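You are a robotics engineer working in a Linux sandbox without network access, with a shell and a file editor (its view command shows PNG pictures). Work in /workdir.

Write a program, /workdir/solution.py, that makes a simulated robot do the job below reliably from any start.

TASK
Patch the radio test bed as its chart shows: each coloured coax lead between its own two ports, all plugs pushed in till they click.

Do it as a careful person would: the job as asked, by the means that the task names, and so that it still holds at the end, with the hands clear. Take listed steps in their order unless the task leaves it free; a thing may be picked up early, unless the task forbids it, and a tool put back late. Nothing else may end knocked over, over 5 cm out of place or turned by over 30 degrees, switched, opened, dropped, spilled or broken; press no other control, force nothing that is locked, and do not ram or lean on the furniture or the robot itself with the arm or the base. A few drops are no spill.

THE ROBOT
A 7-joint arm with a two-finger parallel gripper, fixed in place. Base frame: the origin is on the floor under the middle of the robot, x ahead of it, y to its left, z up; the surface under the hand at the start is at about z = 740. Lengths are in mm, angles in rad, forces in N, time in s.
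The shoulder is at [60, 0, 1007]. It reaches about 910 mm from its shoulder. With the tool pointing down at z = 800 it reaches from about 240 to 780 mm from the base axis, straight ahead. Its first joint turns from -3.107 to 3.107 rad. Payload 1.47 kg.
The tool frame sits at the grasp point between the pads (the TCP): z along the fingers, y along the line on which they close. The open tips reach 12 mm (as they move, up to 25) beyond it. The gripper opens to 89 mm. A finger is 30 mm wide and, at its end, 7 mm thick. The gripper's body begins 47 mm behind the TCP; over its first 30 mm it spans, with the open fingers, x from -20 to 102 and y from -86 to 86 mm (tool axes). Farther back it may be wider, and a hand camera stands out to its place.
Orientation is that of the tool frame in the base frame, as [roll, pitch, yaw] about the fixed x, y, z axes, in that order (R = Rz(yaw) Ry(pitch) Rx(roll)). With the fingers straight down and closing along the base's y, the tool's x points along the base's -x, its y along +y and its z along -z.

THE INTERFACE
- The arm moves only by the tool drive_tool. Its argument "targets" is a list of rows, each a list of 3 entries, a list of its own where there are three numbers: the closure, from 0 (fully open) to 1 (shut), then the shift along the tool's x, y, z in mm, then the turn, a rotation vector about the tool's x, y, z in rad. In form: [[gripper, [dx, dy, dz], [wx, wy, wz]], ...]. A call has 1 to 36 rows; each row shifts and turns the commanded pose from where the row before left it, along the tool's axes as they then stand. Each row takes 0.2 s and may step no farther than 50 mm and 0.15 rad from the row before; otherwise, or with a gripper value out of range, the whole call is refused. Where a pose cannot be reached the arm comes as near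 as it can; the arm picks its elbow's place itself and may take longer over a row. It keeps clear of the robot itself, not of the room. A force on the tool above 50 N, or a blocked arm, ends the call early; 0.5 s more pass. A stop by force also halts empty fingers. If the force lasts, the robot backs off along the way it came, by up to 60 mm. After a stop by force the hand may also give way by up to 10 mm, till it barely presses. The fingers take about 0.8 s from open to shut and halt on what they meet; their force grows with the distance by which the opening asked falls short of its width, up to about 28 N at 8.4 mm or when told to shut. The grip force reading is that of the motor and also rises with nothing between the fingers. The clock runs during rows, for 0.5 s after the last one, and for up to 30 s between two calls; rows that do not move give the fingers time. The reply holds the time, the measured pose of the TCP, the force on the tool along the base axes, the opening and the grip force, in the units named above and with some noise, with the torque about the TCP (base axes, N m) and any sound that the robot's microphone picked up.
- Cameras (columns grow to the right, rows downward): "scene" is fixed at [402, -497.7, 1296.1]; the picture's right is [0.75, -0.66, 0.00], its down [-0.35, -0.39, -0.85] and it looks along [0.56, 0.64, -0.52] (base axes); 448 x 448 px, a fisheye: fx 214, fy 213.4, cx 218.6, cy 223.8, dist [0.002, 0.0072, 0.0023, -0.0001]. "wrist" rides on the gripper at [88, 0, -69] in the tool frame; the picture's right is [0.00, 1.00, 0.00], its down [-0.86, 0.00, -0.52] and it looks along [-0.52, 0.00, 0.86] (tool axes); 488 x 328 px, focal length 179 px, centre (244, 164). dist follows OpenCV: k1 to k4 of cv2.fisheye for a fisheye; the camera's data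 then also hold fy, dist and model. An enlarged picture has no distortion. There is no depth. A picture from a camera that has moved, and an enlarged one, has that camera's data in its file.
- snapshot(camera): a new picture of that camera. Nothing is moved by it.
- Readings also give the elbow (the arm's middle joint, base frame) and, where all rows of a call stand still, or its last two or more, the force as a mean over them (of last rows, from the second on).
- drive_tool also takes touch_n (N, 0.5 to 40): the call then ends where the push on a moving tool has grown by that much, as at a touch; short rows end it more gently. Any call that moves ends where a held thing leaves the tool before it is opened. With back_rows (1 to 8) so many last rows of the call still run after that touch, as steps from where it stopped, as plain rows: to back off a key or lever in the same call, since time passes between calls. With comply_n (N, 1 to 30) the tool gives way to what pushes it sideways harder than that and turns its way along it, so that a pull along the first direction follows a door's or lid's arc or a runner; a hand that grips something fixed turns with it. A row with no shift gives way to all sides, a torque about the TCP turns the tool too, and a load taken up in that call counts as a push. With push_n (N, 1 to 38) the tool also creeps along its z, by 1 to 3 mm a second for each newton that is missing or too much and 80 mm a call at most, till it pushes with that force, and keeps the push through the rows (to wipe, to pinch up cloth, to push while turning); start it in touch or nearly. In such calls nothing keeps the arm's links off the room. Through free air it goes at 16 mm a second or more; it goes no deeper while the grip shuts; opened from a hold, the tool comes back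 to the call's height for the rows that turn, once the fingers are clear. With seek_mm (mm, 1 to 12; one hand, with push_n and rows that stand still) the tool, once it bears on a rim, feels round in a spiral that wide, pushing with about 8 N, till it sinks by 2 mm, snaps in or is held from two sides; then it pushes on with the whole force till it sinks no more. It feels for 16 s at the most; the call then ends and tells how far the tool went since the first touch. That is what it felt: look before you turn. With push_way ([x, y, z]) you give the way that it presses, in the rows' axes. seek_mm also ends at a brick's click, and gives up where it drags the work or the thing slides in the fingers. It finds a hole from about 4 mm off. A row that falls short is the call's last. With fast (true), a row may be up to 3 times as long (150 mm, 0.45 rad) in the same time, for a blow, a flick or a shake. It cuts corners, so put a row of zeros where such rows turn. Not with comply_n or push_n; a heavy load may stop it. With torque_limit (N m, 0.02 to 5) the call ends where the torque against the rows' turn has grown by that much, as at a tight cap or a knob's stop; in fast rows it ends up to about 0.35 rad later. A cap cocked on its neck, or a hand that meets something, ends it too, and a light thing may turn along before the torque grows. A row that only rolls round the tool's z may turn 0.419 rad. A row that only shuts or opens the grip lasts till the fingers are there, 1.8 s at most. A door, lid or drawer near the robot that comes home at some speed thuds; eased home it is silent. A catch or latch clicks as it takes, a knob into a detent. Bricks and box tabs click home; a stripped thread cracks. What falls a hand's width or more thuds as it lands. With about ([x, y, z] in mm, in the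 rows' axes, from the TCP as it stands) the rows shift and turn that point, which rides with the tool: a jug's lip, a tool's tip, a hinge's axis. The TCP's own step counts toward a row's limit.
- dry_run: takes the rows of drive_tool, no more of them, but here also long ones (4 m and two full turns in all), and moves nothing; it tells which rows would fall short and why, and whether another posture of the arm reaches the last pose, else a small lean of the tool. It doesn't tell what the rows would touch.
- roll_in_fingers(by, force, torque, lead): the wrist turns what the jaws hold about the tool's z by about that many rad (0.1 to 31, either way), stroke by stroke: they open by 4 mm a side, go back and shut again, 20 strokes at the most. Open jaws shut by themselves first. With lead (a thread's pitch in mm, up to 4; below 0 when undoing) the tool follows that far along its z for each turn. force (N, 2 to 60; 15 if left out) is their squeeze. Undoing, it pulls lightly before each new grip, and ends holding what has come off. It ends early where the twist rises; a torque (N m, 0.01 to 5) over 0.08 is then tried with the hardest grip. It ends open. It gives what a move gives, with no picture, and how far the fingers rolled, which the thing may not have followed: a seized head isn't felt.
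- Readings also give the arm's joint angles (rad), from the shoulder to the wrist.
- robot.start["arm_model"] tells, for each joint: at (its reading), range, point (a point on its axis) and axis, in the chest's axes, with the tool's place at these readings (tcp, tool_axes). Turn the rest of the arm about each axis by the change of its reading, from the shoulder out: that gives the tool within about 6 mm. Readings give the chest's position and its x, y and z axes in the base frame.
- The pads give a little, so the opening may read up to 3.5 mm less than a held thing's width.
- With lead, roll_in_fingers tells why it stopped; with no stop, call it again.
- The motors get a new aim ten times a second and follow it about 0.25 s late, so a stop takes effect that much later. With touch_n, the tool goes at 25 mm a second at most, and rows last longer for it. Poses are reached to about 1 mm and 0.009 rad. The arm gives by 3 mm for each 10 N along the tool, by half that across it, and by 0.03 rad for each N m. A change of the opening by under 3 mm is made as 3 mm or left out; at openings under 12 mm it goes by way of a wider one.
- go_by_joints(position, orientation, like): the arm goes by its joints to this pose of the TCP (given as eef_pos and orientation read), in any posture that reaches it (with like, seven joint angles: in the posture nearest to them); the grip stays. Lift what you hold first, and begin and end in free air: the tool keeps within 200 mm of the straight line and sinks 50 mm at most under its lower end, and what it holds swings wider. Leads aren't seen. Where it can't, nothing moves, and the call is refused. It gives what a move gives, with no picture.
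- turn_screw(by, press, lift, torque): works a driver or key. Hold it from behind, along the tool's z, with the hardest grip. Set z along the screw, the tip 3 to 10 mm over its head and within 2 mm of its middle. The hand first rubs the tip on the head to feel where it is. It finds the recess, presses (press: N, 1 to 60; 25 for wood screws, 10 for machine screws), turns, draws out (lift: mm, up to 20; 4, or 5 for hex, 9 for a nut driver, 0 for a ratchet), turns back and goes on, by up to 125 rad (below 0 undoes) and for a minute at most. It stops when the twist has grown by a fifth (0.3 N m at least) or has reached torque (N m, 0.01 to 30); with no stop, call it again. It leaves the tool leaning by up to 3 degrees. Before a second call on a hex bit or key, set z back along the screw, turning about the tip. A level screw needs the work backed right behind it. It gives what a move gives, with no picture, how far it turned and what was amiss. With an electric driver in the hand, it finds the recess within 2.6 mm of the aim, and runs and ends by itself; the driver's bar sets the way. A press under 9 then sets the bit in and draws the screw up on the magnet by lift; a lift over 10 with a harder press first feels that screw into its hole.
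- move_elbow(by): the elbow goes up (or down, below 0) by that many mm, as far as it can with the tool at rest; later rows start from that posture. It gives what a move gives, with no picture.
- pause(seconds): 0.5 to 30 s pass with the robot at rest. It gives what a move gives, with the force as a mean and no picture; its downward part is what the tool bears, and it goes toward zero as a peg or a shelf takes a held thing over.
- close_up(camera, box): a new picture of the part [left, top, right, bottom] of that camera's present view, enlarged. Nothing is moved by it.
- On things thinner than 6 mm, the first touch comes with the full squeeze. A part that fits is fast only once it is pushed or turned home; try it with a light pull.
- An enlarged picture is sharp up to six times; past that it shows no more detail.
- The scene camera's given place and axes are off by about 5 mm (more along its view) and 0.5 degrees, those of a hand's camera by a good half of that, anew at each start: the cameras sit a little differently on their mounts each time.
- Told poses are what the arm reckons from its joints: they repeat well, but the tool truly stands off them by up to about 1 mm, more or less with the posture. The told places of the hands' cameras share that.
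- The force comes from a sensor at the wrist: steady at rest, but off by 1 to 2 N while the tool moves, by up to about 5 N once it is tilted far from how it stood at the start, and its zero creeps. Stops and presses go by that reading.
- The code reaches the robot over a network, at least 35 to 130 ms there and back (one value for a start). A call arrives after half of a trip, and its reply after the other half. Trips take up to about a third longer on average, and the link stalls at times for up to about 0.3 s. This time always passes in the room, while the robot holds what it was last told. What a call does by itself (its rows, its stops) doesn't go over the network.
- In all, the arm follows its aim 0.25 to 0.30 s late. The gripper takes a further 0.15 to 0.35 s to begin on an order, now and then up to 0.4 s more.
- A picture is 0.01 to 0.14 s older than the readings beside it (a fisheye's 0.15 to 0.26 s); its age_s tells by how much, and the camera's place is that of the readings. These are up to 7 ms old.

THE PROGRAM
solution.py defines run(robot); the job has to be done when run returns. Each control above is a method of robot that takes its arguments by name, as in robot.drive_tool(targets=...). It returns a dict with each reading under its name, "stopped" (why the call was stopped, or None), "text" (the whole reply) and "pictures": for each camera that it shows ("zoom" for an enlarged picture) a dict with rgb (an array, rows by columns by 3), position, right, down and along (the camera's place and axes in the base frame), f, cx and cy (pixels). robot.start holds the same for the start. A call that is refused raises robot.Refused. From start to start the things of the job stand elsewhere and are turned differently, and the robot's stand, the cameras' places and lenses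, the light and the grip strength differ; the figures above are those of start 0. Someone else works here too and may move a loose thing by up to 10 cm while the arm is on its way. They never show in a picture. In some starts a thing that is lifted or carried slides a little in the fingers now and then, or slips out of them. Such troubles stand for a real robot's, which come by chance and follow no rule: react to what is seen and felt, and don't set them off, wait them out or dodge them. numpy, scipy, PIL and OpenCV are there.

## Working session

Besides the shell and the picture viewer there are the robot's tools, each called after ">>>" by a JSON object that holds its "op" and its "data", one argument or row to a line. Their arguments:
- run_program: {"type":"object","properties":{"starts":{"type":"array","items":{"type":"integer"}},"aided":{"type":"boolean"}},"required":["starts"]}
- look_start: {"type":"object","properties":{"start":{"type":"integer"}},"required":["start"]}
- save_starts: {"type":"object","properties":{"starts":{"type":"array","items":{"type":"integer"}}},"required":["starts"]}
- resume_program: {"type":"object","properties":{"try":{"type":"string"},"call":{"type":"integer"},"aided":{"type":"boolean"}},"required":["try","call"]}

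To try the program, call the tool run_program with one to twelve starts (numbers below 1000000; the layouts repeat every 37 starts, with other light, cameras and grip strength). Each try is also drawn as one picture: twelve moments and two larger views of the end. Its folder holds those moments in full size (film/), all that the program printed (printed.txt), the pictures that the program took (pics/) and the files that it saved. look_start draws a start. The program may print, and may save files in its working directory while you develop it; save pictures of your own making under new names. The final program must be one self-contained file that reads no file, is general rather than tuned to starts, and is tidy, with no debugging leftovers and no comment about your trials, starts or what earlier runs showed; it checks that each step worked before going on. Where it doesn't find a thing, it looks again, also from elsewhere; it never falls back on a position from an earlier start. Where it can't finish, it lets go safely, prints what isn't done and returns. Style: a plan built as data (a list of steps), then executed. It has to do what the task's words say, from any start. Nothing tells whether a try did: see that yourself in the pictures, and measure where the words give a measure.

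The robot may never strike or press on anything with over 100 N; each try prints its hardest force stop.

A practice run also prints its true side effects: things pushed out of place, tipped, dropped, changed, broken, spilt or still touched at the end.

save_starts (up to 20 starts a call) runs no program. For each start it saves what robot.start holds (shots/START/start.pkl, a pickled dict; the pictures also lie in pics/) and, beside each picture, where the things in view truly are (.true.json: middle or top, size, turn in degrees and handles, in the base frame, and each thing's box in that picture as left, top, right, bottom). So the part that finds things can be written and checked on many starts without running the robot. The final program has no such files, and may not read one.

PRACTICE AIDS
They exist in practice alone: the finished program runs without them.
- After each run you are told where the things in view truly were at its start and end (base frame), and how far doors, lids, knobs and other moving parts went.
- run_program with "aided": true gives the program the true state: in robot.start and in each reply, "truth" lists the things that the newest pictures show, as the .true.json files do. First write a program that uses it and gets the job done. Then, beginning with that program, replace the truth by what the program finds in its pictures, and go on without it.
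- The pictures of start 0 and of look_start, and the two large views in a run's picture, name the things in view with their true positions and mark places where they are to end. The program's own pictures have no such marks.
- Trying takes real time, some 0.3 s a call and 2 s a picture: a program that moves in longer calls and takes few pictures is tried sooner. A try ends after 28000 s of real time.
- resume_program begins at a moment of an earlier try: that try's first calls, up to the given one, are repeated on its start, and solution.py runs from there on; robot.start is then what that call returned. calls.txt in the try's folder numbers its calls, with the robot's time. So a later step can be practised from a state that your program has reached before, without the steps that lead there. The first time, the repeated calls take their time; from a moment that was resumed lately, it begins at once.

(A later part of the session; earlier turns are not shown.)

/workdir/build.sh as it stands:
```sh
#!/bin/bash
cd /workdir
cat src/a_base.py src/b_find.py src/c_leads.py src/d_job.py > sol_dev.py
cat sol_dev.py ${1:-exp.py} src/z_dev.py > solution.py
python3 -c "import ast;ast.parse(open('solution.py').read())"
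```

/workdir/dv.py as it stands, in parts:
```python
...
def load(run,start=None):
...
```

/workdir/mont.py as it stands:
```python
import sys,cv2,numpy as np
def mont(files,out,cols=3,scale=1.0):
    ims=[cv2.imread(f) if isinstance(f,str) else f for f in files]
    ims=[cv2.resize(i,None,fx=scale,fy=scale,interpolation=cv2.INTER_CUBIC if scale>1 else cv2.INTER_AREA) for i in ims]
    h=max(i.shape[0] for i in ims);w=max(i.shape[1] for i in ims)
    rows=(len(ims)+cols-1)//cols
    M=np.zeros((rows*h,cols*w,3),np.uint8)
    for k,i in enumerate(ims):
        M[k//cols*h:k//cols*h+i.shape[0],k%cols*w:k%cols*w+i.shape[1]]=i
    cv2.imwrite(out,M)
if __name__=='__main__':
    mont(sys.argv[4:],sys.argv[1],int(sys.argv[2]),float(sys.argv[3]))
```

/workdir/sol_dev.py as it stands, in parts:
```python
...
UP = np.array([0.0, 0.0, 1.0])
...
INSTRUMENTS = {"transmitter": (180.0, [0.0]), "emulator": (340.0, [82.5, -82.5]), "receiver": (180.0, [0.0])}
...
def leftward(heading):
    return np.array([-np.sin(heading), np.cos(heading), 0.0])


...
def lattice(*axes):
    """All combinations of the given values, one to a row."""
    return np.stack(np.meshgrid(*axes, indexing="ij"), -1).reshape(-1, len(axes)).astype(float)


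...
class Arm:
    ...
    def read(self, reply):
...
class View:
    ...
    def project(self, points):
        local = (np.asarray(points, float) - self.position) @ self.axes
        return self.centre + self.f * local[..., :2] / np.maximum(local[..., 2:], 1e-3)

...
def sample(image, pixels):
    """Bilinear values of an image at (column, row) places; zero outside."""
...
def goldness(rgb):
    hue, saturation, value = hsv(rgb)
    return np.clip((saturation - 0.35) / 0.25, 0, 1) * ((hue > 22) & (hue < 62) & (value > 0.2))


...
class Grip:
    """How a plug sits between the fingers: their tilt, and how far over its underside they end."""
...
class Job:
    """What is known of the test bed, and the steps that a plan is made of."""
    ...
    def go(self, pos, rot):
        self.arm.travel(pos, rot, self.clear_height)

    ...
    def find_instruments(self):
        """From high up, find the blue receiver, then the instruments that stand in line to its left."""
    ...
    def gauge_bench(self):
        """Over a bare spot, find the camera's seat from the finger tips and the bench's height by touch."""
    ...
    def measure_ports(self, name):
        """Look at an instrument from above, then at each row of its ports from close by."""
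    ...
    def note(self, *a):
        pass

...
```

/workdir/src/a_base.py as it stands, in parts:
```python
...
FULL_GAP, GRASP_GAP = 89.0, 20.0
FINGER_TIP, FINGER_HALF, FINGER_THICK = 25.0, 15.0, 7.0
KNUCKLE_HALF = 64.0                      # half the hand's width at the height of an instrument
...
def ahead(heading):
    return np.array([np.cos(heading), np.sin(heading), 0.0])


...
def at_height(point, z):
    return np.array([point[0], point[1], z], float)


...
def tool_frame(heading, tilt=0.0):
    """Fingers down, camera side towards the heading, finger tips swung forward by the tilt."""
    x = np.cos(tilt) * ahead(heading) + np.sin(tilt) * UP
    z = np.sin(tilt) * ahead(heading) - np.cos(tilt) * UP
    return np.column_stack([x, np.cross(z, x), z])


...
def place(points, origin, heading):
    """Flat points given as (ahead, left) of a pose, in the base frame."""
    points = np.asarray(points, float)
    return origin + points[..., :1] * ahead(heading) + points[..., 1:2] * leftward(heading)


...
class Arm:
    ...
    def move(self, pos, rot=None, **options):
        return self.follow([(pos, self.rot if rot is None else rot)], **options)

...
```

View /workdir/runs/011_start7/film.png

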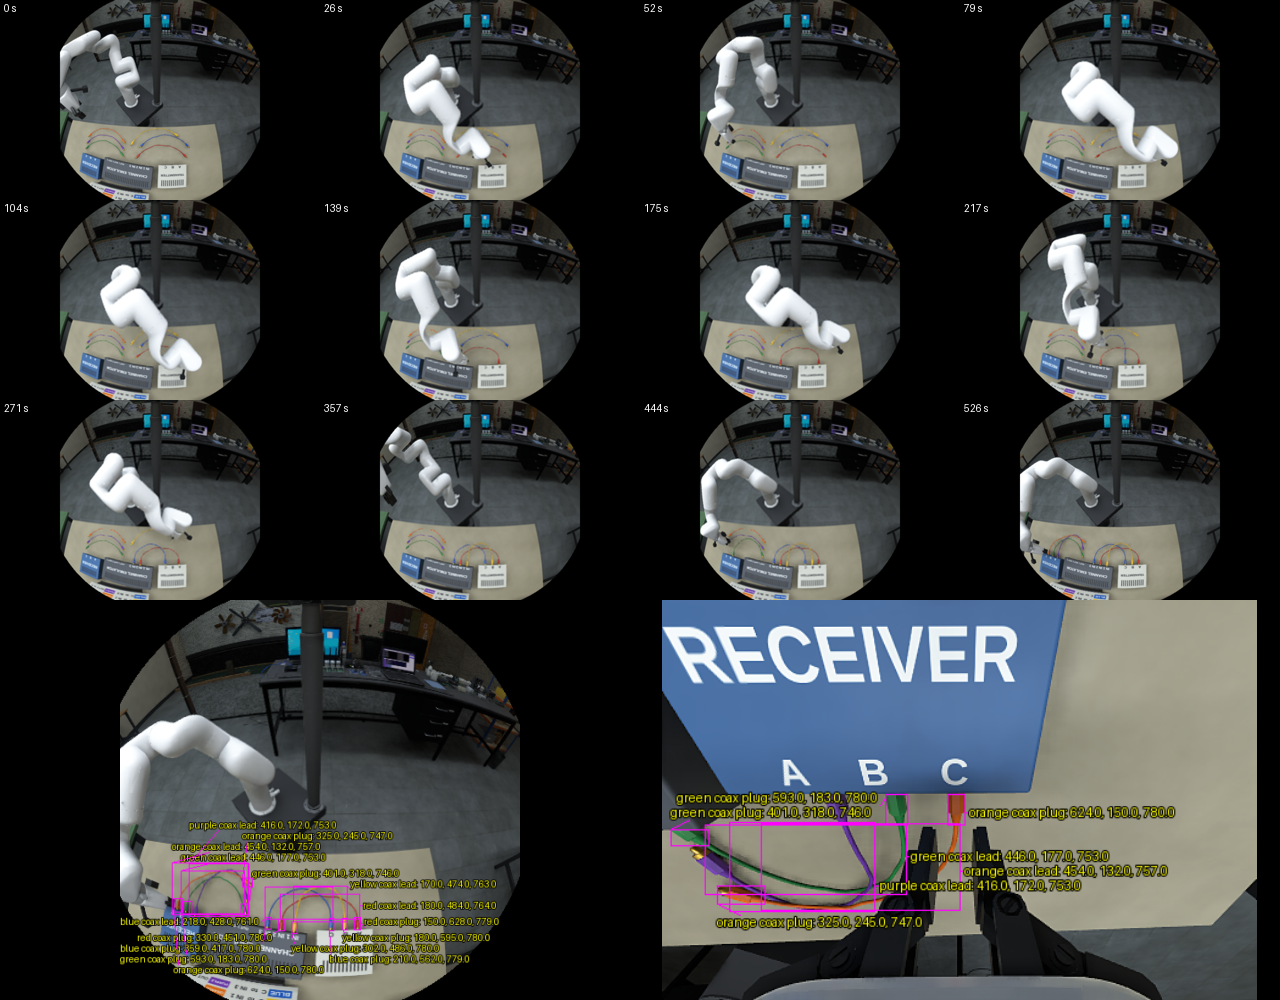

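```bash
cd /workdir && cat > t4.py <<'EOF'
from dv import *
import sol_dev as S
from sol_dev import *
import re
for run,s in ((10,1),(10,6),(10,7),(10,21),(9,23)):
    L=load(run,s); N=open(L.dir+'/notes.txt').read()
    print(s,re.findall('bench.*',N))
    for n,name,m,h in re.findall(r'\[(\d+) t\d+\] (\w+) (\[.*\]) (\S+) \S+\n',N):
        if name not in INSTRUMENTS: continue
        v=L[int(n)-1]; m=np.array(eval(m)); h=float(h)
        g=cv2.GaussianBlur(goldness(v.rgb).astype(np.float32),(0,0),1.5)
        ang=np.radians(np.arange(0,360,10)); res=[]
        for side in (45,0,-45):
            best=None
            P=lattice(np.arange(-3,3,.1),np.arange(-3,3,.2))
            def sc(r):
                pts=m+(side+P[:,:1,None]+r*np.cos(ang)[None,:,None])*leftward(h)+(P[:,1:,None]+r*np.sin(ang)[None,:,None])*UP
                return sample(g,v.project(pts)).mean(1)
            res.append(P[np.argmax(sc(8.2)-sc(10.8))])
        res=np.array(res); d=np.linalg.norm(v.position-m)
        print('  ',name,res[:,0].round(1),'dist %.0f'%d,'e %.1f'%(-(res[0,0]-res[2,0])/90*d), 'f %.1f'%v.f)
EOF
python3 t4.py; python3 dv.py 11 7 4 0.7 "[4,7,8,30,31,32,33,98,100,132,134,124]"
```

```text
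1 ['bench 741.800 seat [84.55, 0.09, -65.46] [-1.81, 0.04, 5.62]']
   transmitter [-0.8  0.   0.9] dist 195 e 3.7 f 646.5
   emulator [-0.8  0.   0.7] dist 196 e 3.3 f 663.1
   emulator [-0.7  0.   0.8] dist 195 e 3.2 f 638.9
   receiver [-1.   0.   0.7] dist 195 e 3.7 f 700.4
6 ['bench 740.300 seat [78.66, -2.25, -62.7] [-7.63, -2.5, 8.2]']
   transmitter [-0.7  0.   0.8] dist 195 e 3.2 f 673.3
   emulator [-0.6  0.   0.7] dist 197 e 2.8 f 643.6
   emulator [-0.5  0.   0.6] dist 195 e 2.4 f 646.5
   receiver [-0.8  0.   0.7] dist 196 e 3.3 f 700.4
7 ['bench 739.400 seat [87.48, 2.64, -67.14] [1.08, 2.59, 3.96]']
   transmitter [-0.9  0.1  0.9] dist 197 e 3.9 f 587.5
   emulator [-0.8  0.   0.8] dist 196 e 3.5 f 676.2
   emulator [-0.7  0.   0.8] dist 195 e 3.3 f 639.5
   receiver [-0.8  0.   0.8] dist 194 e 3.5 f 700.2
21 ['bench 739.900 seat [87.02, -2.16, -75.04] [1.27, -1.99, -4.67]']
   transmitter [-0.8  0.   0.9] dist 194 e 3.7 f 673.3
   emulator [-0.9  0.1  0.8] dist 197 e 3.7 f 629.7
   emulator [-0.8 -0.1  0.6] dist 195 e 3.0 f 663.1
   receiver [-0.9  0.   0.9] dist 196 e 3.9 f 700.2
23 []
```

View /workdir/v/a.png

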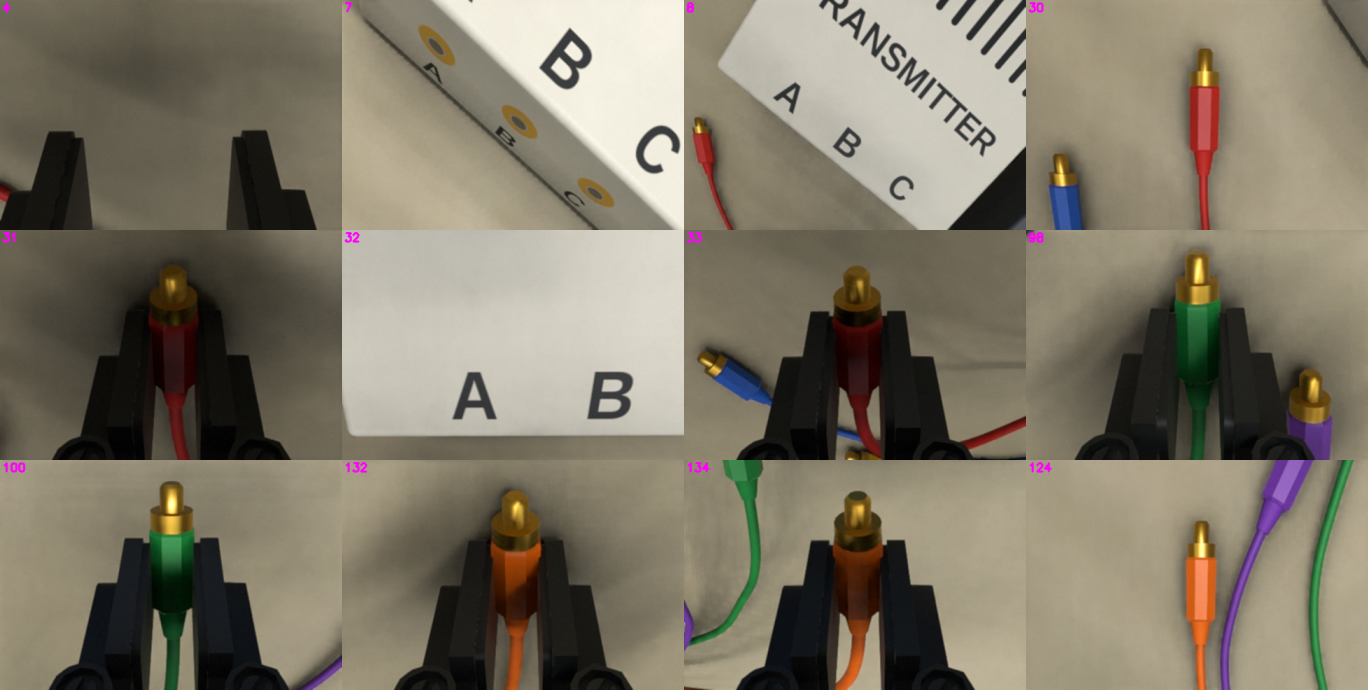

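```bash
cd /workdir && sed -i 's/FINGER_TIP, FINGER_HALF, FINGER_THICK = 25.0, 15.0, 7.0/FINGER_TIP, FINGER_HALF, FINGER_THICK = 25.0, 15.0, 7.8/' src/a_base.py && cat > exp2.py <<'EOF'

def run(robot):
    job=Job(robot); arm=job.arm; eye=job.eye
    job.find_instruments()
    job.gauge_bench(); note('bench',job.bench,'seat',eye.seat,eye.seat-eye.told_seat)
    job.measure_ports('transmitter')
    b=job.boxes['transmitter']; n=leftward(b.heading)
    side=place([-20,90],b.middle,b.heading)
    for turn,tilt,lift in ((0,0,2),(0,0,8),(0,0,16),(0,0,28),(0,0,45),(-.4,0,2),(-.8,0,2),(-1.2,0,2),(-1.57,0,2),(0,.3,2),(-.8,.3,2),(.8,0,2),(.8,.3,2)):
        g=Grip(tilt); rot=tool_frame(b.heading+turn,tilt)
        pos=at_height(side+78*n,job.bench+g.depth+lift)
        job.go(at_height(pos,job.clear_height),rot)
        if not arm.move(pos,rot,touch_n=5): note('blocked')
        ok=arm.move(pos-70*n,step=5,touch_n=3)
        note(turn,tilt,lift,ok,(arm.pos-side)@n,arm.force)
        arm.move(pos,rot)
    job.go(at_height(arm.shoulder+420*ahead(.8),job.clear_height),tool_frame(.8))
    for rel,tilt in ((0,0),(.8,0),(1.5,0),(0,.3),(.8,.3)):
        rot=tool_frame(.8+rel,tilt); pos=at_height(arm.shoulder+340*ahead(.8),767)
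        rows=[[arm.closure,list(arm.rot.T@(pos-arm.pos)),list(Rotation.from_matrix(arm.rot.T@rot).as_rotvec())]]+[[arm.closure,list(rot.T@(-10*ahead(.8))),[0,0,0]]]*22
        r=robot.dry_run(targets=[[a,[float(x) for x in p],[float(x) for x in q]] for a,p,q in rows]); note(rel,tilt,list(r.keys()),r['text'][:420])
EOF
./build.sh exp2.py
```

```text
(no output)
```

>>> {"op": "run_program", "data": {
  "starts": [7]
}}

```text
start 7: the program ran to its end; ended at 38 s after 25 calls; force stops 0; side effects: none; picture: runs/012_start7/film.png
truly, at the start (base frame, mm): red coax lead middle [155.0, 473.0, 743.0]; red coax plug middle [81.0, 634.0, 746.0], turned -4.0 degrees; red coax plug middle [316.0, 400.0, 746.0], turned -86.0 degrees; yellow coax lead middle [109.0, 339.0, 743.0]; yellow coax plug middle [4.0, 482.0, 746.0], turned 8.0 degrees; yellow coax plug middle [282.0, 300.0, 746.0], turned -74.0 degrees; blue coax lead middle [81.0, 437.0, 743.0]; blue coax plug middle [11.0, 599.0, 746.0], turned -5.0 degrees; blue coax plug middle [241.0, 360.0, 746.0], turned -87.0 degrees; green coax lead middle [473.0, 155.0, 743.0]; green coax plug middle [400.0, 316.0, 746.0], turned -4.0 degrees; green coax plug middle [634.0, 81.0, 746.0], turned -86.0 degrees; orange coax lead middle [394.0, 82.0, 743.0]; orange coax plug middle [326.0, 245.0, 746.0], turned -6.0 degrees; orange coax plug middle [554.0, 4.0, 746.0], turned -88.0 degrees; purple coax lead middle [438.0, 119.0, 743.0]
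truly, at the end (base frame, mm): red coax lead middle [155.0, 473.0, 743.0]; red coax plug middle [81.0, 634.0, 746.0], turned -4.0 degrees; red coax plug middle [316.0, 400.0, 746.0], turned -86.0 degrees; yellow coax lead middle [109.0, 339.0, 743.0]; yellow coax plug middle [4.0, 482.0, 746.0], turned 8.0 degrees; yellow coax plug middle [282.0, 300.0, 746.0], turned -74.0 degrees; blue coax lead middle [81.0, 437.0, 743.0]; blue coax plug middle [11.0, 599.0, 746.0], turned -5.0 degrees; blue coax plug middle [241.0, 360.0, 746.0], turned -87.0 degrees; green coax lead middle [473.0, 155.0, 743.0]; green coax plug middle [400.0, 316.0, 746.0], turned -4.0 degrees; green coax plug middle [634.0, 81.0, 746.0], turned -86.0 degrees; orange coax lead middle [394.0, 82.0, 743.0]; orange coax plug middle [326.0, 245.0, 746.0], turned -6.0 degrees; orange coax plug middle [554.0, 4.0, 746.0], turned -88.0 degrees; purple coax lead middle [438.0, 119.0, 743.0]
Traceback (most recent call last):
  File "solution.py", line 1068, in run
    _run(robot)
    ~~~~^^^^^^^
  File "solution.py", line 1027, in run
    job.go(at_height(pos,job.clear_height),rot)
    ~~~~~~^^^^^^^^^^^^^^^^^^^^^^^^^^^^^^^^^^^^^
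  File "solution.py", line 678, in go
    self.arm.travel(pos, rot, self.clear_height)
    ~~~~~~~~~~~~~~~^^^^^^^^^^^^^^^^^^^^^^^^^^^^^
  File "solution.py", line 200, in travel
    raise Setback(f"the arm did not get to its place ({self.stopped})")
<run_path>.Setback: the arm did not get to its place (None)
```

```bash
cd /workdir && cat runs/012_start7/notes.txt | cut -c1-520
```

```text
[5 t29] bench 739.600 seat [89.97, 2.7, -70.28] [3.57, 2.65, 0.82]
[8 t33] transmitter [190.96, 608.1, 779.6] 0.752 1.000
[9 t38] Traceback (most recent call last):
  File "solution.py", line 1068, in run
    _run(robot)
    ~~~~^^^^^^^
  File "solution.py", line 1027, in run
    job.go(at_height(pos,job.clear_height),rot)
    ~~~~~~^^^^^^^^^^^^^^^^^^^^^^^^^^^^^^^^^^^^^
  File "solution.py", line 678, in go
    self.arm.travel(pos, rot, self.clear_height)
    ~~~~~~~~~~~~~~~^^^^^^^^^^^^^^^^^^^^^^^^^^^^^
  File "solution.py", line 200, in travel
    raise Setback(f"the arm did not get to its place ({self.stopped})")
<run_path>.Setback: the arm did not get to its place (None)

[9 t38] real time 24.878
```

```bash
cd /workdir && python3 - <<'EOF'
s=open('exp2.py').read()
s=s.replace("n=leftward(b.heading)","n=-ahead(b.heading)").replace("place([-20,90],b.middle","place([-80,-22],b.middle").replace("side+78*n","side+72*n")
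s=s.replace("((0,0,2),(0,0,8),(0,0,16),(0,0,28),(0,0,45),(-.4,0,2),(-.8,0,2),(-1.2,0,2),(-1.57,0,2),(0,.3,2),(-.8,.3,2),(.8,0,2),(.8,.3,2))","((1.57,0,2),(1.57,0,8),(1.57,0,16),(1.57,0,28),(1.57,0,45),(1.2,0,2),(.8,0,2),(.4,0,2),(0,0,2),(1.57,.3,2),(.8,.3,2),(.8,.45,2),(2.3,0,2),(2.3,.15,2))")
open('exp2.py','w').write(s)
EOF
./build.sh exp2.py
```

```text
(no output)
```

>>> {"op": "run_program", "data": {
  "starts": [7]
}}

```text
start 7: the program ran to its end; ended at 178 s after 86 calls; force stops 0; side effects: none; picture: runs/013_start7/film.png
truly, at the start (base frame, mm): red coax lead middle [155.0, 473.0, 743.0]; red coax plug middle [81.0, 634.0, 746.0], turned -4.0 degrees; red coax plug middle [316.0, 400.0, 746.0], turned -86.0 degrees; yellow coax lead middle [109.0, 339.0, 743.0]; yellow coax plug middle [4.0, 482.0, 746.0], turned 8.0 degrees; yellow coax plug middle [282.0, 300.0, 746.0], turned -74.0 degrees; blue coax lead middle [81.0, 437.0, 743.0]; blue coax plug middle [11.0, 599.0, 746.0], turned -5.0 degrees; blue coax plug middle [241.0, 360.0, 746.0], turned -87.0 degrees; green coax lead middle [473.0, 155.0, 743.0]; green coax plug middle [400.0, 316.0, 746.0], turned -4.0 degrees; green coax plug middle [634.0, 81.0, 746.0], turned -86.0 degrees; orange coax lead middle [394.0, 82.0, 743.0]; orange coax plug middle [326.0, 245.0, 746.0], turned -6.0 degrees; orange coax plug middle [554.0, 4.0, 746.0], turned -88.0 degrees; purple coax lead middle [438.0, 119.0, 743.0]
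truly, at the end (base frame, mm): red coax lead middle [155.0, 473.0, 743.0]; red coax plug middle [81.0, 634.0, 746.0], turned -4.0 degrees; red coax plug middle [316.0, 400.0, 746.0], turned -86.0 degrees; yellow coax lead middle [109.0, 339.0, 743.0]; yellow coax plug middle [4.0, 482.0, 746.0], turned 8.0 degrees; yellow coax plug middle [282.0, 300.0, 746.0], turned -74.0 degrees; blue coax lead middle [81.0, 437.0, 743.0]; blue coax plug middle [11.0, 599.0, 746.0], turned -5.0 degrees; blue coax plug middle [241.0, 360.0, 746.0], turned -87.0 degrees; green coax lead middle [473.0, 155.0, 743.0]; green coax plug middle [400.0, 316.0, 746.0], turned -4.0 degrees; green coax plug middle [634.0, 81.0, 746.0], turned -86.0 degrees; orange coax lead middle [394.0, 82.0, 743.0]; orange coax plug middle [326.0, 245.0, 746.0], turned -6.0 degrees; orange coax plug middle [554.0, 4.0, 746.0], turned -88.0 degrees; purple coax lead middle [438.0, 119.0, 743.0]
```

```bash
cd /workdir && cat runs/013_start7/notes.txt | cut -c1-520
```

```text
[5 t29] bench 739.600 seat [89.96, 2.71, -70.26] [3.56, 2.66, 0.84]
[8 t34] transmitter [190.86, 608.09, 779.6] 0.752 1.000
[9 t44] 1.570 0 2 False 60.217 [-0.2, -1.6, 2.2]
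[9 t53] 1.570 0 8 False 47.054 [-0.1, 0.0, 0.4]
[9 t62] 1.570 0 16 False 35.605 [-0.3, -0.9, 0.7]
[9 t70] 1.570 0 28 False 25.219 [0.1, -0.3, -0.1]
[9 t78] 1.570 0 45 False 24.853 [-0.6, -0.2, 0.2]
[9 t88] 1.200 0 2 False 59.091 [-0.1, -0.2, -0.1]
[9 t97] 0.800 0 2 False 47.692 [0.1, -0.5, 0.1]
[9 t108] 0.400 0 2 False 29.635 [0.0, 0.1, 0.4]
[9 t119] 0 0 2 False 16.033 [0.2, -0.9, 0.4]
[9 t130] 1.570 0.300 2 False 60.583 [0.1, -0.1, 0.2]
[9 t141] 0.800 0.300 2 False 31.902 [-0.6, -3.3, 3.2]
[9 t151] 0.800 0.450 2 False 31.735 [0.2, 0.0, -0.1]
[9 t163] 2.300 0 2 False 48.896 [-0.4, -0.9, 0.7]
[9 t172] 2.300 0.150 2 False 53.181 [0.0, -0.7, 0.5]
[9 t178] 0 0 ['stopped', 'text', 'would fall short', 'pictures'] would fall short: row 16, 18, 19, 20, 21, 22, 23 (row 16: the arm would meet the robot's body; short by 5.0 mm and 0.0 rad; no clear posture reaches the last pose from here)
[9 t178] 0.800 0 ['stopped', 'text', 'would fall short', 'pictures'] would fall short: row 16, 18, 19, 20, 21, 22, 23 (row 16: the arm would meet the robot's body; short by 6.0 mm and 0.0 rad; no clear posture reaches the last pose from here)
[9 t178] 1.500 0 ['stopped', 'text', 'would fall short', 'pictures'] would fall short: row 16, 18, 19, 20, 21, 22, 23 (row 16: the arm would meet the robot's body; short by 5.0 mm and 0.0 rad; no clear posture reaches the last pose from here)
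[9 t178] 0 0.300 ['stopped', 'text', 'would fall short', 'pictures'] would fall short: row 10, 11, 12, 13, 14, 15, 16, 17, 18, 19, 20, 21, 22, 23 (row 10: the arm would meet the robot's body; short by 10.0 mm and 0.0 rad; no clear posture reaches the last pose from here)
[9 t178] 0.800 0.300 ['stopped', 'text', 'would fall short', 'pictures'] would fall short: row 12, 14, 15, 16, 17, 18, 19, 20, 21, 22, 23 (row 12: the arm would meet the robot's body; short by 5.0 mm and 0.0 rad; no clear posture reaches the last pose from here)
[9 t178] real time 95.268
```

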